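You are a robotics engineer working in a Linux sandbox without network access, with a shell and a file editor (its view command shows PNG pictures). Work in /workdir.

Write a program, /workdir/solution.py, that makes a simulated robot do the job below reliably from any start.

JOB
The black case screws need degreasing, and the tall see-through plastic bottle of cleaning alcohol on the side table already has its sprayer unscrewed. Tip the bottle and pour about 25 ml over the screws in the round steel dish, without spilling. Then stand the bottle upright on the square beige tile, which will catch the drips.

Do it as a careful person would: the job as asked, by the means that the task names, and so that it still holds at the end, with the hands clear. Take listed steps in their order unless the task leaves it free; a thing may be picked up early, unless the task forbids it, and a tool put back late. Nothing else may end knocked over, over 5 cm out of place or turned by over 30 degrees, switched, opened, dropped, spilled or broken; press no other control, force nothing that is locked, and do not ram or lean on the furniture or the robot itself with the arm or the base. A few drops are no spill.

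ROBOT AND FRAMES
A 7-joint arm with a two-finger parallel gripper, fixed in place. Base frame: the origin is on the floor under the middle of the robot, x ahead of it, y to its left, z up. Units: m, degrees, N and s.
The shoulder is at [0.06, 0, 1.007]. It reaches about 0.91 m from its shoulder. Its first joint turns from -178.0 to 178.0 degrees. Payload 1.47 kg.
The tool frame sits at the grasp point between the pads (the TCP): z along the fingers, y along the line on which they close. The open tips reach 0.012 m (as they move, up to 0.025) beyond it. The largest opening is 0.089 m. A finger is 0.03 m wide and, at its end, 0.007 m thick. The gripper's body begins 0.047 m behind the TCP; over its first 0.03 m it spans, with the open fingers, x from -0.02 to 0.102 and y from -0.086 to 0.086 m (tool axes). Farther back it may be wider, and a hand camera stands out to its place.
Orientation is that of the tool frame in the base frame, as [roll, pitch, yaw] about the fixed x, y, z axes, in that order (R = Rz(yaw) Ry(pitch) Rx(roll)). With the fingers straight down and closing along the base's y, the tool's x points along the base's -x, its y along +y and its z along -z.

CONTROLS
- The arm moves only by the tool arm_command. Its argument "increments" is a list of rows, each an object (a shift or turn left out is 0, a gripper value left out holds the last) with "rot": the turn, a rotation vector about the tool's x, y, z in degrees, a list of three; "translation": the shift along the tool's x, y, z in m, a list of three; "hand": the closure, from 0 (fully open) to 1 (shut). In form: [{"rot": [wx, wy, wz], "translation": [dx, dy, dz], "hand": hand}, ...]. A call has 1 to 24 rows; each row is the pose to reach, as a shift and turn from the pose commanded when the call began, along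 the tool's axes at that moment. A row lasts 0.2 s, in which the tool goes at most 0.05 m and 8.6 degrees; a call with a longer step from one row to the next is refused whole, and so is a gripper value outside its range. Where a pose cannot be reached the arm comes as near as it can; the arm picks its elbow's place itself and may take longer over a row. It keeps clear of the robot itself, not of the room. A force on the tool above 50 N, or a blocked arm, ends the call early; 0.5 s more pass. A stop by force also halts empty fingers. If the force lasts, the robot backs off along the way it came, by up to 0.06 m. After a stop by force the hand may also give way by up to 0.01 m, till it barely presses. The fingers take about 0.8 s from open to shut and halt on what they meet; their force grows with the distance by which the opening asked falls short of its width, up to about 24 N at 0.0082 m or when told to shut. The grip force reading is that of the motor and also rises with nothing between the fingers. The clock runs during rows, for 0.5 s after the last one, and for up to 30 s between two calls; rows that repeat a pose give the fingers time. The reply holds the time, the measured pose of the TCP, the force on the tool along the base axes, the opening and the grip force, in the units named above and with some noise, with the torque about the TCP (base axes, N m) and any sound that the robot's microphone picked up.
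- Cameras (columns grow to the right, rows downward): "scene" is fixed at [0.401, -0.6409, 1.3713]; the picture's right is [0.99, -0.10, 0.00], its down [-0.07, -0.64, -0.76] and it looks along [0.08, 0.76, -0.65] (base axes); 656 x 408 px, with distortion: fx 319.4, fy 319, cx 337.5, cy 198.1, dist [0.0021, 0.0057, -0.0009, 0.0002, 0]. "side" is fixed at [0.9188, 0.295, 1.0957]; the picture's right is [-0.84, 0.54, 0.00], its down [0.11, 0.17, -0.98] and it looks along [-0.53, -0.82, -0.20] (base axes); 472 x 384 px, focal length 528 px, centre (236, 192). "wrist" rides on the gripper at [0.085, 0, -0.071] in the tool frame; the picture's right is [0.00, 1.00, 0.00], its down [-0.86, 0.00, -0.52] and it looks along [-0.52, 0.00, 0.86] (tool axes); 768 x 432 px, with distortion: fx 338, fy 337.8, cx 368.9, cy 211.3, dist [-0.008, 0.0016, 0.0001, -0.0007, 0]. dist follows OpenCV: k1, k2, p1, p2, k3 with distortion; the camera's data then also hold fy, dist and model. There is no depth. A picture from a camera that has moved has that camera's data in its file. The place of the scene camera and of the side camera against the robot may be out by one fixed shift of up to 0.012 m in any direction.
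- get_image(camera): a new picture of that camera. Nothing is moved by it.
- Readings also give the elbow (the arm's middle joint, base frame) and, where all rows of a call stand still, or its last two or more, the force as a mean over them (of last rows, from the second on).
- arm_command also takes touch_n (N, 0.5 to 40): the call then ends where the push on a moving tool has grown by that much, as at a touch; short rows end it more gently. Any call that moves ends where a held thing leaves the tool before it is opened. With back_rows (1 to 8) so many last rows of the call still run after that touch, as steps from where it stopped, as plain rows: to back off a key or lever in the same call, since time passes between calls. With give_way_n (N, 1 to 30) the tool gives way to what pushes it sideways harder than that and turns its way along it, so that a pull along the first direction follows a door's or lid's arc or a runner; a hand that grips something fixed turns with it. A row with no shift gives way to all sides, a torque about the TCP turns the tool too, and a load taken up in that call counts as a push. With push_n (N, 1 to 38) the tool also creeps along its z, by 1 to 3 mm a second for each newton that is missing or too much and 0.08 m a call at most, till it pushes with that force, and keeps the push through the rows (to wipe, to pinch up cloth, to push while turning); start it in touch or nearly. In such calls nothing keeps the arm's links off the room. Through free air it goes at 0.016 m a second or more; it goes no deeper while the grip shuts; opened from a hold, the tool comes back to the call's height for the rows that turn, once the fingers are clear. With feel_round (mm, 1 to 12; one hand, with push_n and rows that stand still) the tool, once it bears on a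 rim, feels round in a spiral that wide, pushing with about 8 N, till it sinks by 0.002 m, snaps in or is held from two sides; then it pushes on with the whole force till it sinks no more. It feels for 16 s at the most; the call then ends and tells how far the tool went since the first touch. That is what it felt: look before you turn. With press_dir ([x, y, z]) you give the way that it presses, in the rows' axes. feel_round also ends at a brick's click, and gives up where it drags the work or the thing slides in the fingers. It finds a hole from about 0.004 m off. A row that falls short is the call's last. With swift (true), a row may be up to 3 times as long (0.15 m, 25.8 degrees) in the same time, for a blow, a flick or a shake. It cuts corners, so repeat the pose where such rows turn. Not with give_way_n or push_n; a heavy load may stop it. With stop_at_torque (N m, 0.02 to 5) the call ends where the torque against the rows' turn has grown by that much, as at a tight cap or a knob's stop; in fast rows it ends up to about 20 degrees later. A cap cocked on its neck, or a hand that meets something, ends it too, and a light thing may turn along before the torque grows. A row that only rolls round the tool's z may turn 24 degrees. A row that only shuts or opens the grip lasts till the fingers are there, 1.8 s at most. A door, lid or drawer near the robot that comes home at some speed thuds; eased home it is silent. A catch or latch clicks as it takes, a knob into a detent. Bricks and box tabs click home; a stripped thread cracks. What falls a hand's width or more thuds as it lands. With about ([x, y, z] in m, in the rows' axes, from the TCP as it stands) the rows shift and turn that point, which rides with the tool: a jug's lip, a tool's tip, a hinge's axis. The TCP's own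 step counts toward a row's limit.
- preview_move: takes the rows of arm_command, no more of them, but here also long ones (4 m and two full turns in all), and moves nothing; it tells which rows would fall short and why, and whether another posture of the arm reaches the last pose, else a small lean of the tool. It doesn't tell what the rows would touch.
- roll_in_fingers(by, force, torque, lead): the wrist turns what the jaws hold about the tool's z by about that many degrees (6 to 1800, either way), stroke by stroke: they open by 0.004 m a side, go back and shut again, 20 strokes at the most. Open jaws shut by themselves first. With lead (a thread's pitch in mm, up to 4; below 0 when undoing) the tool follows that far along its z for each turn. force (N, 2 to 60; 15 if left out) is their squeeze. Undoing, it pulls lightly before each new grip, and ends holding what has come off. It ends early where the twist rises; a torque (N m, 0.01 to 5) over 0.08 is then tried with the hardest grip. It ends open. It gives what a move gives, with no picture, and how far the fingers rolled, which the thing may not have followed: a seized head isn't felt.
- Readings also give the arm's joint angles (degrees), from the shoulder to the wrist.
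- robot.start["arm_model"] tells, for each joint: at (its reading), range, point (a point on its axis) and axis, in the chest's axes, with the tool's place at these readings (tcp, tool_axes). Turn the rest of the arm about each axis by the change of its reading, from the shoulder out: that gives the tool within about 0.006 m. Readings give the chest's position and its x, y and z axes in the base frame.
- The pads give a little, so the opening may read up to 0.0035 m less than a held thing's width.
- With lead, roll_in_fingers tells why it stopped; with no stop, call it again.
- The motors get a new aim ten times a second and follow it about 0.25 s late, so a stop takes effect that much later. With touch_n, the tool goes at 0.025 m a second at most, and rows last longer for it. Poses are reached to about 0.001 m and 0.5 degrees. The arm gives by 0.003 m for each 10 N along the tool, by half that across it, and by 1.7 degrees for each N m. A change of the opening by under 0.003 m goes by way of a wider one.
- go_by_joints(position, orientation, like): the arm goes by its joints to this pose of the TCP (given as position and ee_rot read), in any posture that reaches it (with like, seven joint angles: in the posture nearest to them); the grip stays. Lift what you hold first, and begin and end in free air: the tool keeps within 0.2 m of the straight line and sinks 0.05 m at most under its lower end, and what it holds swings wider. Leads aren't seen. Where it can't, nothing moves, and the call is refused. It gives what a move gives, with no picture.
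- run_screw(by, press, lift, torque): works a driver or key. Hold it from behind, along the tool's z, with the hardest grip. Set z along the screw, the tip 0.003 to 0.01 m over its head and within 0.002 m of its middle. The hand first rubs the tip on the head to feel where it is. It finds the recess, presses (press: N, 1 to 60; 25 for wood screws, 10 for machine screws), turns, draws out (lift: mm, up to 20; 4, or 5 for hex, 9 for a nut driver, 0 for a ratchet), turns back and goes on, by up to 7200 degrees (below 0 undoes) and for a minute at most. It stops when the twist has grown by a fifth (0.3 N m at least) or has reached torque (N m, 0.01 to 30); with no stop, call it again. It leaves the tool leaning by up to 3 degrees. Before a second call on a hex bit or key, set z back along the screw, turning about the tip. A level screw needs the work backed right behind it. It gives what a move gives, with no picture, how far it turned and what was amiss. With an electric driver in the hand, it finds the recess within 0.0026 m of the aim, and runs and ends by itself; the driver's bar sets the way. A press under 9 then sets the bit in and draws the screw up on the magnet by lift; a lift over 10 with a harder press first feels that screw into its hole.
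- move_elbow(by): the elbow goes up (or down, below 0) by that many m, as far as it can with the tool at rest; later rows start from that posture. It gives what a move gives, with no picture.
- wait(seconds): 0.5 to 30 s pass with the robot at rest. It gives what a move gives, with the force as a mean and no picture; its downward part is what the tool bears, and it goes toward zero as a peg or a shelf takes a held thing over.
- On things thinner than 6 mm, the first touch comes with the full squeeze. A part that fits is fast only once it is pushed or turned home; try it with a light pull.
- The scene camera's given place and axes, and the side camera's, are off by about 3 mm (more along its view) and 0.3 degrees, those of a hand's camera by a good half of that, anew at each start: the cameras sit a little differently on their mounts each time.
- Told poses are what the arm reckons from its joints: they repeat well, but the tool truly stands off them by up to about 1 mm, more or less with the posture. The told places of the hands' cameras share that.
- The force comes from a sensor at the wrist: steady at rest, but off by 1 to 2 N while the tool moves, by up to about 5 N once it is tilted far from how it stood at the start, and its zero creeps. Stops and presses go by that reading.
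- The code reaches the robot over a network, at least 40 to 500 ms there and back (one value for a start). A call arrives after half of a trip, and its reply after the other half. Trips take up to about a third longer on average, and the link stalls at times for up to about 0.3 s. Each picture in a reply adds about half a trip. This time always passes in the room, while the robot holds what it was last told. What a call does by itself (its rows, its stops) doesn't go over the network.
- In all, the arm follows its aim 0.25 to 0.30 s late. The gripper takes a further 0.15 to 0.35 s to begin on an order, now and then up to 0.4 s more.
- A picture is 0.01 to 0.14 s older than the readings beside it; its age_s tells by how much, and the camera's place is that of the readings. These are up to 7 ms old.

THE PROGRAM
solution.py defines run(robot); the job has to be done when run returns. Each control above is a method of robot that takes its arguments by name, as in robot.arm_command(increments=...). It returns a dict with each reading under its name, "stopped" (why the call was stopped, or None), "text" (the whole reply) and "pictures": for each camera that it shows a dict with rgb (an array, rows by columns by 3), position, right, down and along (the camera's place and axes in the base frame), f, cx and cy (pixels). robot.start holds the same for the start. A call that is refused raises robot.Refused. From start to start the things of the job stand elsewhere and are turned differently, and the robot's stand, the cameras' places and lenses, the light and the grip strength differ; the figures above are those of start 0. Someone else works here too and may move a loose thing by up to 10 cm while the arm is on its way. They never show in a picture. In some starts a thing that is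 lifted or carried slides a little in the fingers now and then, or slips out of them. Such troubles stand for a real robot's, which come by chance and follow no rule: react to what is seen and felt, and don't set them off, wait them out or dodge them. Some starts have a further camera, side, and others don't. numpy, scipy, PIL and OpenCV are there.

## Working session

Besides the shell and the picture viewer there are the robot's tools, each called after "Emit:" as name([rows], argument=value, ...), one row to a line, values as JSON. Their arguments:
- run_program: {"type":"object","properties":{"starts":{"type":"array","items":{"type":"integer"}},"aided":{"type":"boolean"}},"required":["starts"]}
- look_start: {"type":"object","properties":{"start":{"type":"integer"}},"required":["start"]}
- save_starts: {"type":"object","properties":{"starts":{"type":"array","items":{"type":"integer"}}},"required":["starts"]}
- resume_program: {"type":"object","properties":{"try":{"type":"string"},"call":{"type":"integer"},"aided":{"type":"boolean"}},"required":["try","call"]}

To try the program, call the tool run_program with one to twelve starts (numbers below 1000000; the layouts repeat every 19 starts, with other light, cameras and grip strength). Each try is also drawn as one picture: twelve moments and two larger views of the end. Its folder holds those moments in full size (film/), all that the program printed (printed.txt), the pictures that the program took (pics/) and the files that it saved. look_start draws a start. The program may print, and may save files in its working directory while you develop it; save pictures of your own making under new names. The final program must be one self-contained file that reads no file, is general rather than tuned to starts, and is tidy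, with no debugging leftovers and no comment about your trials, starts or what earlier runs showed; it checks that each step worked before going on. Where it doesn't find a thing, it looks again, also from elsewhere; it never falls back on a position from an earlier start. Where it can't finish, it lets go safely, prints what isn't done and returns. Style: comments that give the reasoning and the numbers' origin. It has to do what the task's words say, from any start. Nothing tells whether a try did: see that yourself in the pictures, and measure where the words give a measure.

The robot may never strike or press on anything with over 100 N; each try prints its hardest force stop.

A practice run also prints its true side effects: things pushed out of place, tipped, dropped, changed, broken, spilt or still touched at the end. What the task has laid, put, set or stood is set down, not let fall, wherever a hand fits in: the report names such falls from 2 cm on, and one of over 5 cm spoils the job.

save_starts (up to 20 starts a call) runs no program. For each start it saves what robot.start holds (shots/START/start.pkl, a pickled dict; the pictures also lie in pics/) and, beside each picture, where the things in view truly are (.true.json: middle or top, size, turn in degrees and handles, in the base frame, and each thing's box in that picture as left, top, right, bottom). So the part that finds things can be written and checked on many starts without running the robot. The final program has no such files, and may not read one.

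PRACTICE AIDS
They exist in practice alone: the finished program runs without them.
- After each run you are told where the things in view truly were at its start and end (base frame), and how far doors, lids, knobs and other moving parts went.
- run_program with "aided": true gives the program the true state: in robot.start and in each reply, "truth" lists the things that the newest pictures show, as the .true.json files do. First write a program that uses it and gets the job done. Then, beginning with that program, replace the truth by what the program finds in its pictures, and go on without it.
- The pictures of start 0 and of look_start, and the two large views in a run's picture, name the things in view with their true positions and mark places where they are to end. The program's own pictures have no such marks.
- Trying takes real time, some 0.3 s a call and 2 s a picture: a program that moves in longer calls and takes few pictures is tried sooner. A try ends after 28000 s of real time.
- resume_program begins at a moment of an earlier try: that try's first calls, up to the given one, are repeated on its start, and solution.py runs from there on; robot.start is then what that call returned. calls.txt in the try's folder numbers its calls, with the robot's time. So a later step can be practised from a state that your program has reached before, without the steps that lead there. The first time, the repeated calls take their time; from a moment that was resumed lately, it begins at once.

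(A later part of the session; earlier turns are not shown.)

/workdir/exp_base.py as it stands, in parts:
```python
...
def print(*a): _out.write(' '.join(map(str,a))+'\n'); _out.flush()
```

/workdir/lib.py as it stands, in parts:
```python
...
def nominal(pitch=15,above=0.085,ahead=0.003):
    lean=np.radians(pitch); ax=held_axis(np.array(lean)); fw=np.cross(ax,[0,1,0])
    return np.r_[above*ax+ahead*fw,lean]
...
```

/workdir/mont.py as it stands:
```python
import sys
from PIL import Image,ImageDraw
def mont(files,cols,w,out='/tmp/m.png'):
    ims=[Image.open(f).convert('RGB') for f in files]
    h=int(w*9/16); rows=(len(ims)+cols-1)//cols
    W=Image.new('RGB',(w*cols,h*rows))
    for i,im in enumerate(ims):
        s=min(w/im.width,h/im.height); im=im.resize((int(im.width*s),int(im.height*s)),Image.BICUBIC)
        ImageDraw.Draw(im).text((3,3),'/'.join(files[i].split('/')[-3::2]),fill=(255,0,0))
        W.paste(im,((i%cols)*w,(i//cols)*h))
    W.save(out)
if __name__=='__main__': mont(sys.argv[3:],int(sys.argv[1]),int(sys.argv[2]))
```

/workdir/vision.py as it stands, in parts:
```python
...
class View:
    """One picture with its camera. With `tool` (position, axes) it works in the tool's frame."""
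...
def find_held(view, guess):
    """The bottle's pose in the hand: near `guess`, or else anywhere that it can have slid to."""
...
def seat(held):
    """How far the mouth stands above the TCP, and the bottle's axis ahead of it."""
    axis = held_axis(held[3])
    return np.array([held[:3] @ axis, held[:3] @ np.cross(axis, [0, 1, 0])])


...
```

Emit:
run_program(starts=[1159,3288,5512,7831,10017,12450,14845,17183,19635,21859], aided=false)

```text
start 1159: the program ran to its end; ended at 75 s after 43 calls; force stops 0; side effects: none; picture: runs/027_start1159/film.png
truly, at the start (base frame, m): spray bottle middle [0.643, -0.46, 0.865], turned 135.0 degrees; screw dish middle [0.553, -0.397, 0.793], turned 111.0 degrees; ceramic tile middle [0.651, -0.269, 0.784], turned 135.0 degrees; black mains lead middle [0.396, -0.451, 0.787]; appliance connector middle [0.399, -0.52, 0.785], turned 135.0 degrees; black plug middle [0.48, -0.481, 0.801], turned -45.0 degrees; back cover screw middle [0.54, -0.403, 0.79], turned 111.0 degrees; back cover screw middle [0.548, -0.384, 0.79], turned 112.0 degrees
truly, at the end (base frame, m): spray bottle middle [0.653, -0.269, 0.873], turned 149.0 degrees; screw dish middle [0.553, -0.397, 0.793], turned 111.0 degrees; ceramic tile middle [0.651, -0.269, 0.784], turned 135.0 degrees; back cover screw middle [0.54, -0.403, 0.79], turned 112.0 degrees; black plug middle [0.48, -0.481, 0.801], turned -45.0 degrees; black mains lead middle [0.396, -0.451, 0.787]; travel adaptor middle [0.515, -0.516, 0.807], turned -45.0 degrees; appliance connector middle [0.399, -0.52, 0.785], turned 135.0 degrees; wire reel middle [0.554, -0.574, 0.806], turned 145.0 degrees; power strip switch middle [0.724, -0.559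, 0.826], turned to -12.0 degrees (shut -12.0, open 12.0); television plug middle [0.679, -0.598, 0.838], turned 131.0 degrees
truly, parts that move: power strip switch turns from -12 (shut) to 12 (open) degrees: -12 at the start, -12 to -12 on the way, -12 at the end; pliers handle turns from 0 (shut) to 14 (open) degrees: -0 at the start, -0 to -0 on the way, -0 at the end
Poured 28.0 ml of the 25 ml asked for; the bottle stands on the tile.

start 3288: the program ran to its end; ended at 79 s after 43 calls; force stops 0; side effects: none; picture: runs/027_start3288/film.png
truly, at the start (base frame, m): spray bottle middle [0.643, -0.46, 0.865], turned 135.0 degrees; screw dish middle [0.513, -0.341, 0.793], turned -143.0 degrees; ceramic tile middle [0.651, -0.269, 0.784], turned 135.0 degrees; back cover screw middle [0.505, -0.33, 0.79], turned -143.0 degrees; back cover screw middle [0.525, -0.332, 0.79], turned -143.0 degrees
truly, at the end (base frame, m): spray bottle middle [0.652, -0.269, 0.873], turned 152.0 degrees; screw dish middle [0.513, -0.341, 0.793], turned -143.0 degrees; ceramic tile middle [0.651, -0.269, 0.784], turned 135.0 degrees; black plug middle [0.48, -0.481, 0.801], turned -45.0 degrees; black mains lead middle [0.396, -0.451, 0.787]; travel adaptor middle [0.515, -0.516, 0.807], turned -45.0 degrees; appliance connector middle [0.399, -0.52, 0.785], turned 135.0 degrees; wire reel middle [0.554, -0.574, 0.806], turned 145.0 degrees; power strip switch middle [0.724, -0.559, 0.826], turned to -12.0 degrees (shut -12.0, open 12.0); television plug middle [0.679, -0.598, 0.838], turned 131.0 degrees
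truly, parts that move: power strip switch turns from -12 (shut) to 12 (open) degrees: -12 at the start, -12 to -12 on the way, -12 at the end; pliers handle turns from 0 (shut) to 14 (open) degrees: -0 at the start, -0 to -0 on the way, -0 at the end
Poured 25.6 ml of the 25 ml asked for; the bottle stands on the tile.

start 5512: the program ran to its end; ended at 107 s after 57 calls; force stops 0; side effects: none; picture: runs/027_start5512/film.png
truly, at the start (base frame, m): spray bottle middle [0.573, -0.46, 0.865], turned 135.0 degrees; screw dish middle [0.467, -0.38, 0.793], turned 19.0 degrees; ceramic tile middle [0.58, -0.269, 0.784], turned 135.0 degrees; black mains lead middle [0.326, -0.451, 0.787]; appliance connector middle [0.329, -0.52, 0.785], turned 135.0 degrees
truly, at the end (base frame, m): spray bottle middle [0.584, -0.27, 0.873], turned 151.0 degrees; screw dish middle [0.467, -0.38, 0.793], turned 19.0 degrees; ceramic tile middle [0.58, -0.269, 0.784], turned 135.0 degrees; back cover screw middle [0.453, -0.385, 0.79], turned 19.0 degrees; back cover screw middle [0.471, -0.394, 0.79], turned 19.0 degrees; black plug middle [0.409, -0.481, 0.801], turned -45.0 degrees; black mains lead middle [0.326, -0.451, 0.787]; travel adaptor middle [0.444, -0.516, 0.807], turned -45.0 degrees; appliance connector middle [0.329, -0.52, 0.785], turned 135.0 degrees; wire reel middle [0.483, -0.574, 0.806], turned 145.0 degrees; power strip switch middle [0.653, -0.559, 0.826], turned to -12.0 degrees (shut -12.0, open 12.0); television plug middle [0.608, -0.598, 0.838], turned 131.0 degrees
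truly, parts that move: power strip switch turns from -12 (shut) to 12 (open) degrees: -12 at the start, -12 to -12 on the way, -12 at the end; pliers handle turns from 0 (shut) to 14 (open) degrees: -0 at the start, -0 to -0 on the way, -0 at the end
Poured 26.0 ml of the 25 ml asked for; the bottle stands on the tile.

start 7831: the program ran to its end; ended at 72 s after 43 calls; force stops 0; side effects: none; picture: runs/027_start7831/film.png
truly, at the start (base frame, m): spray bottle middle [0.537, -0.495, 0.865], turned 135.0 degrees; screw dish middle [0.435, -0.366, 0.793], turned 126.0 degrees; ceramic tile middle [0.544, -0.304, 0.784], turned 135.0 degrees; back cover screw middle [0.446, -0.357, 0.79], turned 126.0 degrees; back cover screw middle [0.427, -0.354, 0.79], turned 126.0 degrees; back cover screw middle [0.443, -0.377, 0.79], turned 126.0 degrees; back cover screw middle [0.424, -0.374, 0.79], turned 126.0 degrees; black plug middle [0.374, -0.517, 0.801], turned -45.0 degrees; travel adaptor middle [0.409, -0.552, 0.807], turned -45.0 degrees; black mains lead middle [0.29, -0.487, 0.787]
truly, at the end (base frame, m): spray bottle middle [0.546, -0.305, 0.873], turned 149.0 degrees; screw dish middle [0.435, -0.366, 0.793], turned 126.0 degrees; ceramic tile middle [0.544, -0.304, 0.784], turned 135.0 degrees; back cover screw middle [0.446, -0.357, 0.79], turned 126.0 degrees; black plug middle [0.374, -0.517, 0.801], turned -45.0 degrees; black mains lead middle [0.29, -0.487, 0.787]; travel adaptor middle [0.409, -0.552, 0.807], turned -45.0 degrees; appliance connector middle [0.293, -0.555, 0.785], turned 135.0 degrees; wire reel middle [0.448, -0.609, 0.806], turned 145.0 degrees; power strip switch middle [0.618,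 -0.594, 0.826], turned to -12.0 degrees (shut -12.0, open 12.0); television plug middle [0.573, -0.633, 0.838], turned 131.0 degrees
truly, parts that move: power strip switch turns from -12 (shut) to 12 (open) degrees: -12 at the start, -12 to -12 on the way, -12 at the end; pliers handle turns from 0 (shut) to 14 (open) degrees: -0 at the start, -0 to -0 on the way, -0 at the end
Poured 25.4 ml of the 25 ml asked for; the bottle stands on the tile.

start 10017: the program ran to its end; ended at 124 s after 61 calls; force stops 0; side effects: none; picture: runs/027_start10017/film.png
truly, at the start (base frame, m): spray bottle middle [0.13, -0.88, 0.865], turned 90.0 degrees; screw dish middle [0.091, -0.691, 0.793], turned 68.0 degrees; ceramic tile middle [0.27, -0.75, 0.784], turned 90.0 degrees; back cover screw middle [0.096, -0.678, 0.79], turned 68.0 degrees; back cover screw middle [0.078, -0.686, 0.79], turned 68.0 degrees; back cover screw middle [0.104, -0.696, 0.79], turned 68.0 degrees; back cover screw middle [0.086, -0.704, 0.79], turned 68.0 degrees; black mains lead middle [-0.039, -0.699, 0.787]; black plug middle [-0.001, -0.78, 0.801], turned -90.0 degrees; appliance connector middle [-0.085, -0.75, 0.785], turned 90.0 degrees
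truly, at the end (base frame, m): spray bottle middle [0.271, -0.75, 0.873], turned 106.0 degrees; screw dish middle [0.091, -0.691, 0.793], turned 68.0 degrees; ceramic tile middle [0.27, -0.75, 0.784], turned 90.0 degrees; back cover screw middle [0.086, -0.704, 0.79], turned 68.0 degrees; black plug middle [-0.001, -0.78, 0.801], turned -90.0 degrees; black mains lead middle [-0.039, -0.699, 0.787]; travel adaptor middle [-0.001, -0.829, 0.807], turned -90.0 degrees; appliance connector middle [-0.085, -0.75, 0.785], turned 90.0 degrees; wire reel middle [-0.014, -0.897, 0.806], turned 100.0 degrees; power strip switch middle [0.117, -1.007, 0.826], turned to -12.0 degrees (shut -12.0, open 12.0); television plug middle [0.057, -1.003, 0.838], turned 86.0 degrees
truly, parts that move: spray head slides from 0 (shut) to 5 (open) mm: -0 at the start, -0 to -0 on the way, -0 at the end; torch button slides from 0 (shut) to 2 (open) mm: -0 at the start, -0 to -0 on the way, -0 at the end; power strip switch turns from -12 (shut) to 12 (open) degrees: -12 at the start, -12 to -12 on the way, -12 at the end; pliers handle turns from 0 (shut) to 14 (open) degrees: -0 at the start, -0 to -0 on the way, -0 at the end
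Poured 26.6 ml of the 25 ml asked for; the bottle stands on the tile.

start 12450: the program ran to its end; ended at 75 s after 43 calls; force stops 0; side effects: none; picture: runs/027_start12450/film.png
truly, at the start (base frame, m): spray bottle middle [0.679, -0.495, 0.865], turned 135.0 degrees; screw dish middle [0.535, -0.376, 0.793], turned 108.0 degrees; ceramic tile middle [0.686, -0.304, 0.784], turned 135.0 degrees; back cover screw middle [0.53, -0.363, 0.79], turned 108.0 degrees; back cover screw middle [0.548, -0.372, 0.79], turned 108.0 degrees; sprayer collar middle [0.549, 0.247, 0.793], turned 155.0 degrees; back cover screw middle [0.521, -0.381, 0.79], turned 108.0 degrees; back cover screw middle [0.539, -0.389, 0.79], turned 108.0 degrees
truly, at the end (base frame, m): spray bottle middle [0.688, -0.304, 0.873], turned 148.0 degrees; screw dish middle [0.535, -0.376, 0.793], turned 108.0 degrees; ceramic tile middle [0.686, -0.304, 0.784], turned 135.0 degrees; black plug middle [0.515, -0.517, 0.801], turned -45.0 degrees; black mains lead middle [0.432, -0.487, 0.787]; travel adaptor middle [0.55, -0.552, 0.807], turned -45.0 degrees; appliance connector middle [0.435, -0.555, 0.785], turned 135.0 degrees; wire reel middle [0.589, -0.609, 0.806], turned 145.0 degrees; power strip switch middle [0.759, -0.594, 0.826], turned to -12.0 degrees (shut -12.0, open 12.0); television plug middle [0.714, -0.633, 0.838], turned 131.0 degrees
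truly, parts that move: power strip switch turns from -12 (shut) to 12 (open) degrees: -12 at the start, -12 to -12 on the way, -12 at the end; pliers handle turns from 0 (shut) to 14 (open) degrees: -0 at the start, -0 to -0 on the way, -0 at the end
Poured 24.5 ml of the 25 ml asked for; the bottle stands on the tile.

start 14845: the program ran to its end; ended at 156 s after 100 calls; force stops 0; side effects: none; picture: runs/027_start14845/film.png
truly, at the start (base frame, m): spray bottle middle [0.573, -0.46, 0.865], turned 135.0 degrees; screw dish middle [0.474, -0.402, 0.793], turned -71.0 degrees; ceramic tile middle [0.58, -0.269, 0.784], turned 135.0 degrees; black mains lead middle [0.326, -0.451, 0.787]; black plug middle [0.409, -0.481, 0.801], turned -45.0 degrees; back cover screw middle [0.461, -0.407, 0.79], turned -71.0 degrees; appliance connector middle [0.329, -0.52, 0.785], turned 135.0 degrees; back cover screw middle [0.47, -0.389, 0.79], turned -71.0 degrees; travel adaptor middle [0.444, -0.516, 0.807], turned -45.0 degrees; back cover screw middle [0.479, -0.416, 0.79], turned -71.0 degrees; back cover screw middle [0.488, -0.398, 0.79], turned -71.0 degrees; wire reel middle [0.483, -0.574, 0.806], turned 145.0 degrees; television plug middle [0.608, -0.598, 0.838], turned 131.0 degrees
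truly, at the end (base frame, m): spray bottle middle [0.585, -0.269, 0.873], turned 153.0 degrees; screw dish middle [0.474, -0.402, 0.793], turned -71.0 degrees; ceramic tile middle [0.58, -0.269, 0.784], turned 135.0 degrees; back cover screw middle [0.461, -0.407, 0.79], turned -71.0 degrees; back cover screw middle [0.479, -0.416, 0.79], turned -71.0 degrees; black plug middle [0.409, -0.481, 0.801], turned -45.0 degrees; black mains lead middle [0.326, -0.451, 0.787]; travel adaptor middle [0.444, -0.516, 0.807], turned -45.0 degrees; appliance connector middle [0.329, -0.52, 0.785], turned 135.0 degrees; wire reel middle [0.483, -0.574, 0.806], turned 145.0 degrees; power strip switch middle [0.653, -0.559, 0.826], turned to -12.0 degrees (shut -12.0, open 12.0); television plug middle [0.608, -0.598, 0.838], turned 131.0 degrees
truly, parts that move: power strip switch turns from -12 (shut) to 12 (open) degrees: -12 at the start, -12 to -12 on the way, -12 at the end; pliers handle turns from 0 (shut) to 14 (open) degrees: -0 at the start, -0 to -0 on the way, -0 at the end
Poured 23.6 ml of the 25 ml asked for; the bottle stands on the tile.

start 17183: the program ran to its end; ended at 116 s after 62 calls; force stops 0; side effects: none; picture: runs/027_start17183/film.png
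truly, at the start (base frame, m): spray bottle middle [0.502, -0.46, 0.865], turned 135.0 degrees; screw dish middle [0.43, -0.392, 0.793], turned 46.0 degrees; ceramic tile middle [0.509, -0.269, 0.784], turned 135.0 degrees; back cover screw middle [0.42, -0.382, 0.79], turned 46.0 degrees; back cover screw middle [0.44, -0.382, 0.79], turned 46.0 degrees; back cover screw middle [0.42, -0.402, 0.79], turned 46.0 degrees; back cover screw middle [0.44, -0.402, 0.79], turned 46.0 degrees; black plug middle [0.339, -0.481, 0.801], turned -45.0 degrees; travel adaptor middle [0.374, -0.516, 0.807], turned -45.0 degrees; black mains lead middle [0.255, -0.451, 0.787]; appliance connector middle [0.258, -0.52, 0.785], turned 135.0 degrees; wire reel middle [0.412, -0.574, 0.806], turned 145.0 degrees; power strip switch middle [0.583, -0.559, 0.826], turned to -12.0 degrees (shut -12.0, open 12.0); television plug middle [0.538, -0.598, 0.838], turned 131.0 degrees
truly, at the end (base frame, m): spray bottle middle [0.511, -0.269, 0.873], turned 149.0 degrees; screw dish middle [0.43, -0.392, 0.793], turned 46.0 degrees; ceramic tile middle [0.509, -0.269, 0.784], turned 135.0 degrees; back cover screw middle [0.44, -0.382, 0.79], turned 46.0 degrees; back cover screw middle [0.42, -0.402, 0.79], turned 46.0 degrees; back cover screw middle [0.44, -0.402, 0.79], turned 46.0 degrees; black plug middle [0.339, -0.481, 0.801], turned -45.0 degrees; black mains lead middle [0.255, -0.451, 0.787]; travel adaptor middle [0.374, -0.516, 0.807], turned -45.0 degrees; appliance connector middle [0.258, -0.52, 0.785], turned 135.0 degrees; wire reel middle [0.412, -0.574, 0.806], turned 145.0 degrees; power strip switch middle [0.583, -0.559, 0.826], turned to -12.0 degrees (shut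 -12.0, open 12.0); television plug middle [0.538, -0.598, 0.838], turned 131.0 degrees; thermocouple probe middle [0.751, -0.386, 0.799], turned 148.0 degrees; power strip middle [0.508, -0.624, 0.801], turned 131.0 degrees
truly, parts that move: power strip switch turns from -12 (shut) to 12 (open) degrees: -12 at the start, -12 to -12 on the way, -12 at the end; pliers handle turns from 0 (shut) to 14 (open) degrees: -0 at the start, -0 to -0 on the way, -0 at the end
Poured 23.8 ml of the 25 ml asked for; the bottle stands on the tile.

start 19635: the program ran to its end; ended at 79 s after 45 calls; force stops 0; side effects: none; picture: runs/027_start19635/film.png
truly, at the start (base frame, m): spray bottle middle [0.643, -0.53, 0.865], turned 135.0 degrees; screw dish middle [0.575, -0.466, 0.793], turned 45.0 degrees; ceramic tile middle [0.651, -0.339, 0.784], turned 135.0 degrees; back cover screw middle [0.565, -0.456, 0.79], turned 45.0 degrees; back cover screw middle [0.585, -0.456, 0.79], turned 46.0 degrees; back cover screw middle [0.565, -0.476, 0.79], turned 46.0 degrees; back cover screw middle [0.585, -0.476, 0.79], turned 46.0 degrees; black mains lead middle [0.396, -0.522, 0.787]
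truly, at the end (base frame, m): spray bottle middle [0.649, -0.34, 0.873], turned 150.0 degrees; screw dish middle [0.575, -0.466, 0.793], turned 45.0 degrees; ceramic tile middle [0.651, -0.339, 0.784], turned 135.0 degrees; back cover screw middle [0.565, -0.456, 0.79], turned 45.0 degrees; back cover screw middle [0.585, -0.456, 0.79], turned 46.0 degrees; back cover screw middle [0.565, -0.476, 0.79], turned 46.0 degrees; back cover screw middle [0.585, -0.476, 0.79], turned 46.0 degrees; black plug middle [0.48, -0.552, 0.801], turned -45.0 degrees; black mains lead middle [0.396, -0.522, 0.787]; travel adaptor middle [0.515, -0.587, 0.807], turned -45.0 degrees; appliance connector middle [0.399, -0.59, 0.785], turned 135.0 degrees; wire reel middle [0.554, -0.644, 0.806], turned 145.0 degrees; power strip switch middle [0.724, -0.63, 0.826], turned to -12.0 degrees (shut -12.0, open 12.0); television plug middle [0.679, -0.669, 0.838], turned 131.0 degrees
truly, parts that move: power strip switch turns from -12 (shut) to 12 (open) degrees: -12 at the start, -12 to -12 on the way, -12 at the end; pliers handle turns from 0 (shut) to 14 (open) degrees: -0 at the start, -0 to -0 on the way, -0 at the end
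Poured 22.6 ml of the 25 ml asked for; the bottle stands on the tile.

start 21859: the program ran to its end; ended at 120 s after 78 calls; force stops 0; side effects: none; picture: runs/027_start21859/film.png
truly, at the start (base frame, m): spray bottle middle [0.537, -0.424, 0.865], turned 135.0 degrees; screw dish middle [0.466, -0.312, 0.793], turned -143.0 degrees; ceramic tile middle [0.544, -0.233, 0.784], turned 135.0 degrees; black mains lead middle [0.29, -0.416, 0.787]; black plug middle [0.374, -0.446, 0.801], turned -45.0 degrees; back cover screw middle [0.455, -0.32, 0.79], turned -143.0 degrees; back cover screw middle [0.458, -0.301, 0.79], turned -143.0 degrees; back cover screw middle [0.474, -0.323, 0.79], turned -143.0 degrees; back cover screw middle [0.477, -0.303, 0.79], turned -143.0 degrees; travel adaptor middle [0.409, -0.481, 0.807], turned -45.0 degrees; appliance connector middle [0.293, -0.484, 0.785], turned 135.0 degrees; wire reel middle [0.448, -0.538, 0.806], turned 145.0 degrees
truly, at the end (base frame, m): spray bottle middle [0.548, -0.231, 0.873], turned 154.0 degrees; screw dish middle [0.466, -0.312, 0.793], turned -143.0 degrees; ceramic tile middle [0.544, -0.233, 0.784], turned 135.0 degrees; back cover screw middle [0.458, -0.301, 0.79], turned -143.0 degrees; back cover screw middle [0.474, -0.323, 0.79], turned -143.0 degrees; black plug middle [0.374, -0.446, 0.801], turned -45.0 degrees; black mains lead middle [0.29, -0.416, 0.787]; travel adaptor middle [0.409, -0.481, 0.807], turned -45.0 degrees; appliance connector middle [0.293, -0.484, 0.785], turned 135.0 degrees; wire reel middle [0.448, -0.538, 0.806], turned 145.0 degrees; power strip switch middle [0.618, -0.523, 0.826], turned to -12.0 degrees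 (shut -12.0, open 12.0); television plug middle [0.573, -0.563, 0.838], turned 131.0 degrees
truly, parts that move: power strip switch turns from -12 (shut) to 12 (open) degrees: -12 at the start, -12 to -12 on the way, -12 at the end; pliers handle turns from 0 (shut) to 14 (open) degrees: -0 at the start, -0 to -0 on the way, -0 at the end
Poured 23.8 ml of the 25 ml asked for; the bottle stands on the tile.
```

View /workdir/runs/027_start14845/film.png

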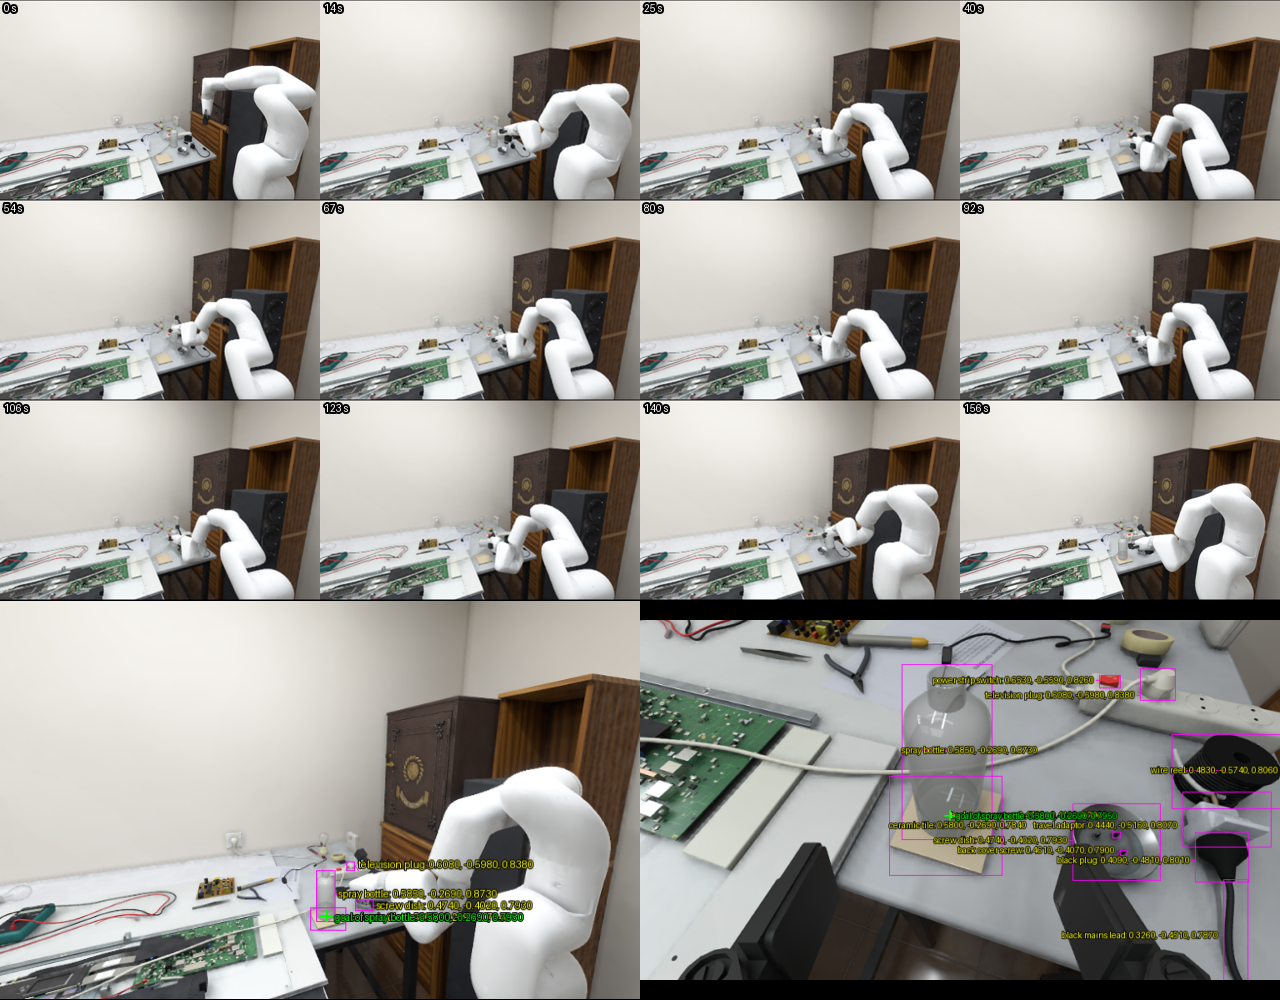

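Emit:
run_program(starts=[24292,26440,28873,31211,33454,35868,38263,40506,42939,777001], aided=false)

```text
start 24292: the program ran to its end; ended at 79 s after 45 calls; force stops 0; side effects: none; picture: runs/028_start24292/film.png
truly, at the start (base frame, m): spray bottle middle [0.608, -0.424, 0.865], turned 135.0 degrees; screw dish middle [0.512, -0.344, 0.793], turned 79.0 degrees; ceramic tile middle [0.615, -0.233, 0.784], turned 135.0 degrees; black mains lead middle [0.361, -0.416, 0.787]
truly, at the end (base frame, m): spray bottle middle [0.616, -0.233, 0.873], turned 149.0 degrees; screw dish middle [0.512, -0.344, 0.793], turned 79.0 degrees; ceramic tile middle [0.615, -0.233, 0.784], turned 135.0 degrees; black plug middle [0.445, -0.446, 0.801], turned -45.0 degrees; black mains lead middle [0.361, -0.416, 0.787]; travel adaptor middle [0.48, -0.481, 0.807], turned -45.0 degrees; appliance connector middle [0.364, -0.484, 0.785], turned 135.0 degrees; wire reel middle [0.518, -0.538, 0.806], turned 145.0 degrees; power strip switch middle [0.689, -0.523, 0.826], turned to -12.0 degrees (shut -12.0, open 12.0); television plug middle [0.644, -0.563, 0.838], turned 131.0 degrees
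truly, parts that move: power strip switch turns from -12 (shut) to 12 (open) degrees: -12 at the start, -12 to -12 on the way, -12 at the end; pliers handle turns from 0 (shut) to 14 (open) degrees: -0 at the start, -0 to -0 on the way, -0 at the end
Poured 26.8 ml of the 25 ml asked for; the bottle stands on the tile.

start 26440: the program ran to its end; ended at 79 s after 43 calls; force stops 0; side effects: none; picture: runs/028_start26440/film.png
truly, at the start (base frame, m): spray bottle middle [0.608, -0.495, 0.865], turned 135.0 degrees; screw dish middle [0.494, -0.416, 0.793], turned -72.0 degrees; ceramic tile middle [0.615, -0.304, 0.784], turned 135.0 degrees; back cover screw middle [0.489, -0.402, 0.79], turned -72.0 degrees; back cover screw middle [0.507, -0.411, 0.79], turned -72.0 degrees; back cover screw middle [0.48, -0.42, 0.79], turned -72.0 degrees
truly, at the end (base frame, m): spray bottle middle [0.619, -0.303, 0.873], turned 149.0 degrees; screw dish middle [0.494, -0.416, 0.793], turned -72.0 degrees; ceramic tile middle [0.615, -0.304, 0.784], turned 135.0 degrees; back cover screw middle [0.507, -0.411, 0.79], turned -72.0 degrees; back cover screw middle [0.48, -0.42, 0.79], turned -72.0 degrees; black plug middle [0.445, -0.517, 0.801], turned -45.0 degrees; black mains lead middle [0.361, -0.487, 0.787]; travel adaptor middle [0.48, -0.552, 0.807], turned -45.0 degrees; appliance connector middle [0.364, -0.555, 0.785], turned 135.0 degrees; wire reel middle [0.518, -0.609, 0.806], turned 145.0 degrees; power strip switch middle [0.689, -0.594, 0.826], turned to -12.0 degrees (shut -12.0, open 12.0); television plug middle [0.644, -0.633, 0.838], turned 131.0 degrees
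truly, parts that move: power strip switch turns from -12 (shut) to 12 (open) degrees: -12 at the start, -12 to -12 on the way, -12 at the end; pliers handle turns from 0 (shut) to 14 (open) degrees: -0 at the start, -0 to -0 on the way, -0 at the end
Poured 22.6 ml of the 25 ml asked for; the bottle stands on the tile.

start 28873: the program ran to its end; ended at 83 s after 43 calls; force stops 0; side effects: none; picture: runs/028_start28873/film.png
truly, at the start (base frame, m): spray bottle middle [0.643, -0.46, 0.865], turned 135.0 degrees; screw dish middle [0.541, -0.329, 0.793], turned -137.0 degrees; ceramic tile middle [0.651, -0.269, 0.784], turned 135.0 degrees; black mains lead middle [0.396, -0.451, 0.787]
truly, at the end (base frame, m): spray bottle middle [0.652, -0.268, 0.873], turned 149.0 degrees; screw dish middle [0.541, -0.329, 0.793], turned -137.0 degrees; ceramic tile middle [0.651, -0.269, 0.784], turned 135.0 degrees; back cover screw middle [0.531, -0.319, 0.79], turned -137.0 degrees; back cover screw middle [0.551, -0.319, 0.79], turned -137.0 degrees; back cover screw middle [0.55, -0.339, 0.79], turned -137.0 degrees; black plug middle [0.48, -0.481, 0.801], turned -45.0 degrees; black mains lead middle [0.396, -0.451, 0.787]; travel adaptor middle [0.515, -0.516, 0.807], turned -45.0 degrees; appliance connector middle [0.399, -0.52, 0.785], turned 135.0 degrees; wire reel middle [0.554, -0.574, 0.806], turned 145.0 degrees; power strip switch middle [0.724, -0.559, 0.826], turned to -12.0 degrees (shut -12.0, open 12.0); television plug middle [0.679, -0.598, 0.838], turned 131.0 degrees
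truly, parts that move: power strip switch turns from -12 (shut) to 12 (open) degrees: -12 at the start, -12 to -12 on the way, -12 at the end; pliers handle turns from 0 (shut) to 14 (open) degrees: -0 at the start, -0 to -0 on the way, -0 at the end
Poured 24.2 ml of the 25 ml asked for; the bottle stands on the tile.

start 31211: the program ran to its end; ended at 128 s after 84 calls; force stops 0; side effects: none; picture: runs/028_start31211/film.png
truly, at the start (base frame, m): spray bottle middle [0.537, -0.424, 0.865], turned 135.0 degrees; screw dish middle [0.394, -0.317, 0.793], turned -109.0 degrees; ceramic tile middle [0.544, -0.233, 0.784], turned 135.0 degrees; back cover screw middle [0.399, -0.304, 0.79], turned -109.0 degrees; back cover screw middle [0.381, -0.313, 0.79], turned -109.0 degrees; back cover screw middle [0.407, -0.322, 0.79], turned -109.0 degrees; back cover screw middle [0.389, -0.331, 0.79], turned -109.0 degrees; black plug middle [0.374, -0.446, 0.801], turned -45.0 degrees; black mains lead middle [0.29, -0.416, 0.787]; travel adaptor middle [0.409, -0.481, 0.807], turned -45.0 degrees; appliance connector middle [0.293, -0.484, 0.785], turned 135.0 degrees; wire reel middle [0.448, -0.538, 0.806], turned 145.0 degrees; power strip switch middle [0.618, -0.523, 0.826], turned to -12.0 degrees (shut -12.0, open 12.0); television plug middle [0.573, -0.563, 0.838], turned 131.0 degrees
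truly, at the end (base frame, m): spray bottle middle [0.547, -0.233, 0.873], turned 154.0 degrees; screw dish middle [0.394, -0.317, 0.793], turned -109.0 degrees; ceramic tile middle [0.544, -0.233, 0.784], turned 135.0 degrees; black plug middle [0.374, -0.446, 0.801], turned -45.0 degrees; black mains lead middle [0.29, -0.416, 0.787]; travel adaptor middle [0.409, -0.481, 0.807], turned -45.0 degrees; appliance connector middle [0.293, -0.484, 0.785], turned 135.0 degrees; wire reel middle [0.448, -0.538, 0.806], turned 145.0 degrees; power strip switch middle [0.618, -0.523, 0.826], turned to -12.0 degrees (shut -12.0, open 12.0); television plug middle [0.573, -0.563, 0.838], turned 131.0 degrees; power strip middle [0.543, -0.589, 0.801], turned 131.0 degrees
truly, parts that move: power strip switch turns from -12 (shut) to 12 (open) degrees: -12 at the start, -12 to -12 on the way, -12 at the end; pliers handle turns from 0 (shut) to 14 (open) degrees: -0 at the start, -0 to -0 on the way, -0 at the end
Poured 24.0 ml of the 25 ml asked for; the bottle stands on the tile.

start 33454: the program ran to its end; ended at 113 s after 62 calls; force stops 0; side effects: none; picture: runs/028_start33454/film.png
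truly, at the start (base frame, m): spray bottle middle [0.608, -0.495, 0.865], turned 135.0 degrees; screw dish middle [0.523, -0.414, 0.793], turned -109.0 degrees; ceramic tile middle [0.615, -0.304, 0.784], turned 135.0 degrees; black mains lead middle [0.361, -0.487, 0.787]; black plug middle [0.445, -0.517, 0.801], turned -45.0 degrees; back cover screw middle [0.509, -0.409, 0.79], turned -109.0 degrees; appliance connector middle [0.364, -0.555, 0.785], turned 135.0 degrees; back cover screw middle [0.518, -0.427, 0.79], turned -109.0 degrees; back cover screw middle [0.527, -0.4, 0.79], turned -109.0 degrees; travel adaptor middle [0.48, -0.552, 0.807], turned -45.0 degrees; back cover screw middle [0.536, -0.418, 0.79], turned -109.0 degrees; wire reel middle [0.518, -0.609, 0.806], turned 145.0 degrees
truly, at the end (base frame, m): spray bottle middle [0.619, -0.304, 0.873], turned 153.0 degrees; screw dish middle [0.523, -0.414, 0.793], turned -109.0 degrees; ceramic tile middle [0.615, -0.304, 0.784], turned 135.0 degrees; back cover screw middle [0.527, -0.4, 0.79], turned -109.0 degrees; back cover screw middle [0.536, -0.418, 0.79], turned -109.0 degrees; back cover screw middle [0.518, -0.427, 0.79], turned -109.0 degrees; black plug middle [0.445, -0.517, 0.801], turned -45.0 degrees; black mains lead middle [0.361, -0.487, 0.787]; travel adaptor middle [0.48, -0.552, 0.807], turned -45.0 degrees; appliance connector middle [0.364, -0.555, 0.785], turned 135.0 degrees; wire reel middle [0.518, -0.609, 0.806], turned 145.0 degrees; power strip switch middle [0.689, -0.594, 0.826], turned to -12.0 degrees (shut -12.0, open 12.0); television plug middle [0.644, -0.633, 0.838], turned 131.0 degrees
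truly, parts that move: power strip switch turns from -12 (shut) to 12 (open) degrees: -12 at the start, -12 to -12 on the way, -12 at the end; pliers handle turns from 0 (shut) to 14 (open) degrees: -0 at the start, -0 to -0 on the way, -0 at the end
Poured 24.4 ml of the 25 ml asked for; the bottle stands on the tile.

start 35868: the program ran to its end; ended at 84 s after 43 calls; force stops 0; side effects: none; picture: runs/028_start35868/film.png
truly, at the start (base frame, m): spray bottle middle [0.537, -0.424, 0.865], turned 135.0 degrees; screw dish middle [0.368, -0.322, 0.793], turned 55.0 degrees; ceramic tile middle [0.544, -0.233, 0.784], turned 135.0 degrees; television cord middle [0.857, 0.111, 0.81]
truly, at the end (base frame, m): spray bottle middle [0.544, -0.233, 0.873], turned 151.0 degrees; screw dish middle [0.368, -0.322, 0.793], turned 55.0 degrees; ceramic tile middle [0.544, -0.233, 0.784], turned 135.0 degrees; black plug middle [0.374, -0.446, 0.801], turned -45.0 degrees; black mains lead middle [0.29, -0.416, 0.787]; travel adaptor middle [0.409, -0.481, 0.807], turned -45.0 degrees; appliance connector middle [0.293, -0.484, 0.785], turned 135.0 degrees; wire reel middle [0.448, -0.538, 0.806], turned 145.0 degrees; power strip switch middle [0.618, -0.523, 0.826], turned to -12.0 degrees (shut -12.0, open 12.0); television plug middle [0.573, -0.563, 0.838], turned 131.0 degrees; power strip middle [0.543, -0.589, 0.801], turned 131.0 degrees
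truly, parts that move: power strip switch turns from -12 (shut) to 12 (open) degrees: -12 at the start, -12 to -12 on the way, -12 at the end; pliers handle turns from 0 (shut) to 14 (open) degrees: -0 at the start, -0 to -0 on the way, -0 at the end
Poured 24.4 ml of the 25 ml asked for; the bottle stands on the tile.

start 38263: the program ran to its end; ended at 106 s after 62 calls; force stops 0; side effects: none; picture: runs/028_start38263/film.png
truly, at the start (base frame, m): spray bottle middle [0.537, -0.495, 0.865], turned 135.0 degrees; screw dish middle [0.436, -0.361, 0.793], turned -111.0 degrees; ceramic tile middle [0.544, -0.304, 0.784], turned 135.0 degrees; black mains lead middle [0.29, -0.487, 0.787]; black plug middle [0.374, -0.517, 0.801], turned -45.0 degrees; appliance connector middle [0.293, -0.555, 0.785], turned 135.0 degrees; travel adaptor middle [0.409, -0.552, 0.807], turned -45.0 degrees; back cover screw middle [0.423, -0.356, 0.79], turned -111.0 degrees; back cover screw middle [0.43, -0.374, 0.79], turned -111.0 degrees; back cover screw middle [0.441, -0.348, 0.79], turned -111.0 degrees; back cover screw middle [0.449, -0.366, 0.79], turned -111.0 degrees; wire reel middle [0.448, -0.609, 0.806], turned 145.0 degrees; television plug middle [0.573, -0.633, 0.838], turned 131.0 degrees
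truly, at the end (base frame, m): spray bottle middle [0.547, -0.305, 0.873], turned 147.0 degrees; screw dish middle [0.436, -0.361, 0.793], turned -111.0 degrees; ceramic tile middle [0.544, -0.304, 0.784], turned 135.0 degrees; back cover screw middle [0.441, -0.348, 0.79], turned -111.0 degrees; back cover screw middle [0.449, -0.366, 0.79], turned -111.0 degrees; black plug middle [0.374, -0.517, 0.801], turned -45.0 degrees; black mains lead middle [0.29, -0.487, 0.787]; travel adaptor middle [0.409, -0.552, 0.807], turned -45.0 degrees; appliance connector middle [0.293, -0.555, 0.785], turned 135.0 degrees; wire reel middle [0.448, -0.609, 0.806], turned 145.0 degrees; power strip switch middle [0.618, -0.594, 0.826], turned to -12.0 degrees (shut -12.0, open 12.0); television plug middle [0.573, -0.633, 0.838], turned 131.0 degrees
truly, parts that move: power strip switch turns from -12 (shut) to 12 (open) degrees: -12 at the start, -12 to -12 on the way, -12 at the end; pliers handle turns from 0 (shut) to 14 (open) degrees: -0 at the start, -0 to -0 on the way, -0 at the end
Poured 27.2 ml of the 25 ml asked for; the bottle stands on the tile.

start 40506: the program ran to its end; ended at 135 s after 83 calls; force stops 0; side effects: none; picture: runs/028_start40506/film.png
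truly, at the start (base frame, m): spray bottle middle [0.643, -0.53, 0.865], turned 135.0 degrees; screw dish middle [0.513, -0.402, 0.793], turned 175.0 degrees; ceramic tile middle [0.651, -0.339, 0.784], turned 135.0 degrees
truly, at the end (base frame, m): spray bottle middle [0.653, -0.34, 0.873], turned 150.0 degrees; screw dish middle [0.513, -0.402, 0.793], turned 175.0 degrees; ceramic tile middle [0.651, -0.339, 0.784], turned 135.0 degrees; black plug middle [0.48, -0.552, 0.801], turned -45.0 degrees; black mains lead middle [0.396, -0.522, 0.787]; travel adaptor middle [0.515, -0.587, 0.807], turned -45.0 degrees; appliance connector middle [0.399, -0.59, 0.785], turned 135.0 degrees; wire reel middle [0.554, -0.644, 0.806], turned 145.0 degrees; power strip switch middle [0.724, -0.63, 0.826], turned to -12.0 degrees (shut -12.0, open 12.0); television plug middle [0.679, -0.669, 0.838], turned 131.0 degrees
truly, parts that move: power strip switch turns from -12 (shut) to 12 (open) degrees: -12 at the start, -12 to -12 on the way, -12 at the end; pliers handle turns from 0 (shut) to 14 (open) degrees: -0 at the start, -0 to -0 on the way, -0 at the end
Poured 24.1 ml of the 25 ml asked for; the bottle stands on the tile.

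start 42939: the program ran to its end; ended at 111 s after 64 calls; force stops 0; side effects: none; picture: runs/028_start42939/film.png
truly, at the start (base frame, m): spray bottle middle [0.537, -0.495, 0.865], turned 135.0 degrees; screw dish middle [0.392, -0.429, 0.793], turned 45.0 degrees; ceramic tile middle [0.544, -0.304, 0.784], turned 135.0 degrees; black mains lead middle [0.29, -0.487, 0.787]; black plug middle [0.374, -0.517, 0.801], turned -45.0 degrees; appliance connector middle [0.293, -0.555, 0.785], turned 135.0 degrees; back cover screw middle [0.382, -0.438, 0.79], turned 45.0 degrees; back cover screw middle [0.382, -0.419, 0.79], turned 45.0 degrees; back cover screw middle [0.402, -0.438, 0.79], turned 45.0 degrees; travel adaptor middle [0.409, -0.552, 0.807], turned -45.0 degrees; back cover screw middle [0.402, -0.419, 0.79], turned 45.0 degrees; wire reel middle [0.448, -0.609, 0.806], turned 145.0 degrees; television plug middle [0.573, -0.633, 0.838], turned 131.0 degrees
truly, at the end (base frame, m): spray bottle middle [0.545, -0.305, 0.873], turned 148.0 degrees; screw dish middle [0.392, -0.429, 0.793], turned 45.0 degrees; ceramic tile middle [0.544, -0.304, 0.784], turned 135.0 degrees; back cover screw middle [0.402, -0.419, 0.79], turned 45.0 degrees; back cover screw middle [0.382, -0.419, 0.79], turned 45.0 degrees; back cover screw middle [0.402, -0.438, 0.79], turned 45.0 degrees; back cover screw middle [0.382, -0.438, 0.79], turned 45.0 degrees; black plug middle [0.374, -0.517, 0.801], turned -45.0 degrees; black mains lead middle [0.29, -0.487, 0.787]; travel adaptor middle [0.409, -0.552, 0.807], turned -45.0 degrees; appliance connector middle [0.293, -0.555, 0.785], turned 135.0 degrees; wire reel middle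 [0.448, -0.609, 0.806], turned 145.0 degrees; power strip switch middle [0.618, -0.594, 0.826], turned to -12.0 degrees (shut -12.0, open 12.0); television plug middle [0.573, -0.633, 0.838], turned 131.0 degrees
truly, parts that move: power strip switch turns from -12 (shut) to 12 (open) degrees: -12 at the start, -12 to -12 on the way, -12 at the end; pliers handle turns from 0 (shut) to 14 (open) degrees: -0 at the start, -0 to -0 on the way, -0 at the end
Poured 23.9 ml of the 25 ml asked for; the bottle stands on the tile.

start 777001: the program ran to its end; ended at 122 s after 66 calls; force stops 0; side effects: none; picture: runs/028_start777001/film.png
truly, at the start (base frame, m): spray bottle middle [0.537, -0.424, 0.865], turned 135.0 degrees; screw dish middle [0.368, -0.322, 0.793], turned 55.0 degrees; ceramic tile middle [0.544, -0.233, 0.784], turned 135.0 degrees; back cover screw middle [0.376, -0.311, 0.79], turned 55.0 degrees; back cover screw middle [0.356, -0.314, 0.79], turned 55.0 degrees; back cover screw middle [0.379, -0.33, 0.79], turned 55.0 degrees; back cover screw middle [0.36, -0.334, 0.79], turned 55.0 degrees; black mains lead middle [0.29, -0.416, 0.787]; black plug middle [0.374, -0.446, 0.801], turned -45.0 degrees
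truly, at the end (base frame, m): spray bottle middle [0.546, -0.234, 0.873], turned 154.0 degrees; screw dish middle [0.368, -0.322, 0.793], turned 55.0 degrees; ceramic tile middle [0.544, -0.233, 0.784], turned 135.0 degrees; black plug middle [0.374, -0.446, 0.801], turned -45.0 degrees; black mains lead middle [0.29, -0.416, 0.787]; travel adaptor middle [0.409, -0.481, 0.807], turned -45.0 degrees; appliance connector middle [0.293, -0.484, 0.785], turned 135.0 degrees; wire reel middle [0.448, -0.538, 0.806], turned 145.0 degrees; power strip switch middle [0.618, -0.523, 0.826], turned to -12.0 degrees (shut -12.0, open 12.0); television plug middle [0.573, -0.563, 0.838], turned 131.0 degrees; power strip middle [0.543, -0.589, 0.801], turned 131.0 degrees
truly, parts that move: power strip switch turns from -12 (shut) to 12 (open) degrees: -12 at the start, -12 to -12 on the way, -12 at the end; pliers handle turns from 0 (shut) to 14 (open) degrees: -0 at the start, -0 to -0 on the way, -0 at the end
Poured 24.5 ml of the 25 ml asked for; the bottle stands on the tile.
```

```bash
cd /workdir && cat head.py vision.py control.py | cmp - solution.py && echo "solution.py = final build"; ls runs/027_start14845; head -c 1500 runs/027_start14845/calls.txt; echo; ls runs/027_start14845/pics | tail -3; python3 -c "
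import json,glob
f=sorted(glob.glob('runs/027_start14845/pics/*_wrist.json'))[5]; print(json.load(open(f)))"
```

```text
solution.py = final build
calls.txt
film
film.png
pics
printed.txt
solution.py
1 3.6 s arm_command
2 7.1 s go_by_joints
3 7.2 s get_image
4 9.2 s go_by_joints
5 10.1 s arm_command
6 10.1 s get_image
7 13.7 s arm_command
8 13.7 s get_image
9 15.8 s arm_command
10 15.9 s get_image
11 17.9 s arm_command
12 17.9 s get_image
13 20.4 s arm_command
14 20.5 s get_image
15 23.1 s arm_command
16 23.1 s get_image
17 25.5 s arm_command
18 25.5 s get_image
19 27.4 s arm_command
20 27.5 s get_image
21 33.3 s arm_command
22 33.4 s get_image
23 35.7 s arm_command
24 35.8 s get_image
25 37.4 s arm_command
26 40.4 s arm_command
27 40.4 s get_image
28 44.4 s arm_command
29 46.9 s arm_command
30 46.9 s get_image
31 53.9 s arm_command
32 54.7 s arm_command
33 56.2 s wait
34 57.0 s arm_command
35 57.1 s get_image
36 58.6 s get_image
37 60.5 s arm_command
38 63.1 s arm_command
39 63.2 s get_image
40 65.2 s arm_command
41 66.8 s arm_command
42 68.2 s arm_command
43 70.3 s arm_command
44 70.3 s get_image
45 72.4 s arm_command
46 72.4 s get_image
47 74.4 s arm_command
48 74.4 s get_image
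49 76.9 s arm_command
50 76.9 s get_image
51 80.4 s arm_command
52 80.4 s get_image
53 82.9 s arm_command
54 82.9 s get_image
55 84.1 s get_image
56 85.6 s arm_command
57 88.0 s arm_command
58 88.1 s get_image
59 90.0 s arm_command
60 91.6 s arm_command
61 93.0 s arm_command
62 95.0 s arm_command
63 95.1 s get_image
64 97.3 s arm_command
65 97.4 s get_image
66 99.5 s arm_command
67 99.6 s get_image
68 102.3 s arm_command
69 102.3 s get_image
70 105.7 s arm_command
71 105.8 s get_image
72 108.1 s
116_wrist.png
121_wrist.json
121_wrist.png
{'position': [0.4764, -0.3732, 0.9719], 'right': [-0.6722, -0.7404, 0.0059], 'down': [-0.5348, 0.4799, -0.6955], 'along': [0.5121, -0.4706, -0.7185], 'f': 338.0, 'cx': 368.9, 'cy': 211.3, 'fy': 337.8, 'dist': [-0.008, 0.0016, 0.0001, -0.0007, 0], 'model': 'radial', 'age_s': 0.118}
```

```bash
cd /workdir && cat > t_final.py <<'E'
from lib import *
from multiprocessing import Pool
A=np.array([[0,1,0],[-.856,0,-.517],[-.517,0,.856]]); o=np.array([.085,0,-.071])
def one(d):
    out=[]; holding=False; held=None; prev=None; grips=pours=0; worst=np.zeros(2)
    for f in sorted(glob.glob(d+'/pics/*_wrist.png'))[1:]:
        p=json.load(open(f[:-3]+'json')); p['rgb']=cv2.imread(f)[...,::-1]
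        C=np.array([p['right'],p['down'],p['along']]); R=C.T@A; pos=np.array(p['position'])-R@o
        pitch=np.degrees(np.arcsin(-R[2,2])); roll=np.degrees(np.arcsin(abs(R[2,1]))); h=pos[2]-.78
        if not holding:
            if prev is not None and np.linalg.norm(pos-prev)<.003 and abs(h-.085)<.006:
                held=first=find_held(View(p,(pos,R)),nominal())[0]; holding=True; grips+=1; out.append('GRIP')
        else:
            new,fit=find_held(View(p,(pos,R)),held)
            if fit<.3 or (roll<10 and h>.16 and 22<pitch<28 and fit<.4): holding=False
            else:
                s=(seat(first)-seat(new))[0]*1e3; l=np.degrees(new[3]-first[3])
                if np.linalg.norm((new-held)[[0,2]])>.003: out.append(f'slip({s:.0f}mm,{l:.0f}°)'); worst=np.maximum(worst,[abs(s),abs(l)])
                held=new
                if roll>72: 
                    if not out or out[-1]!='BRINK': out.append('BRINK')
                elif roll<10 and out[-1]=='BRINK': out.append('.')
        prev=pos
    return d.split('/')[-1]+' '+' '.join(out)
if __name__=='__main__':
    with Pool(2) as P: print('\n'.join(P.map(one,sorted(glob.glob('runs/02[78]*')))))
E
python3 t_final.py; python3 - <<'E'
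import glob,re
from mont import mont
v=[float(re.search(r'Poured (\S+)',open(f).read()).group(1)) for f in glob.glob('/workdir/runs/02[78]*/printed.txt')]
print(len(v),min(v),max(v),sum(v)/len(v))
mont([sorted(glob.glob(d+'/pics/*_wrist.png'))[-1] for d in sorted(glob.glob('/workdir/runs/02[78]*'))],5,384)
E
```

```text
027_start10017 GRIP BRINK . BRINK slip(0mm,3°) slip(6mm,7°)
027_start1159 GRIP BRINK .
027_start12450 GRIP BRINK .
027_start14845 GRIP slip(4mm,2°) slip(7mm,5°) BRINK slip(5mm,10°) slip(9mm,11°) GRIP slip(20mm,-1°) GRIP BRINK slip(4mm,5°) slip(9mm,7°) slip(6mm,22°)
027_start17183 GRIP slip(56mm,0°) GRIP BRINK . slip(4mm,3°)
027_start19635 GRIP slip(5mm,4°) BRINK .
027_start21859 GRIP slip(55mm,-0°) GRIP slip(1mm,3°) BRINK . BRINK slip(5mm,7°) slip(9mm,8°)
027_start3288 GRIP BRINK .
027_start5512 GRIP BRINK . BRINK .
027_start7831 GRIP BRINK .
028_start24292 GRIP BRINK .
028_start26440 GRIP BRINK .
028_start28873 GRIP BRINK .
028_start31211 GRIP slip(1mm,2°) BRINK slip(2mm,7°) slip(4mm,10°) GRIP slip(24mm,-0°) GRIP slip(6mm,3°) slip(12mm,5°)
028_start33454 GRIP slip(27mm,-0°) GRIP BRINK .
028_start35868 GRIP BRINK .
028_start38263 GRIP slip(39mm,0°) GRIP BRINK . slip(5mm,3°)
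028_start40506 GRIP slip(45mm,0°) slip(112mm,-9°) GRIP slip(37mm,-0°) GRIP slip(8mm,5°) BRINK . slip(13mm,8°)
028_start42939 GRIP slip(1mm,5°) BRINK slip(2mm,10°) GRIP slip(7mm,3°)
028_start777001 GRIP slip(32mm,-0°) GRIP slip(3mm,2°) slip(3mm,6°) BRINK .
20 22.6 28.0 24.8
```

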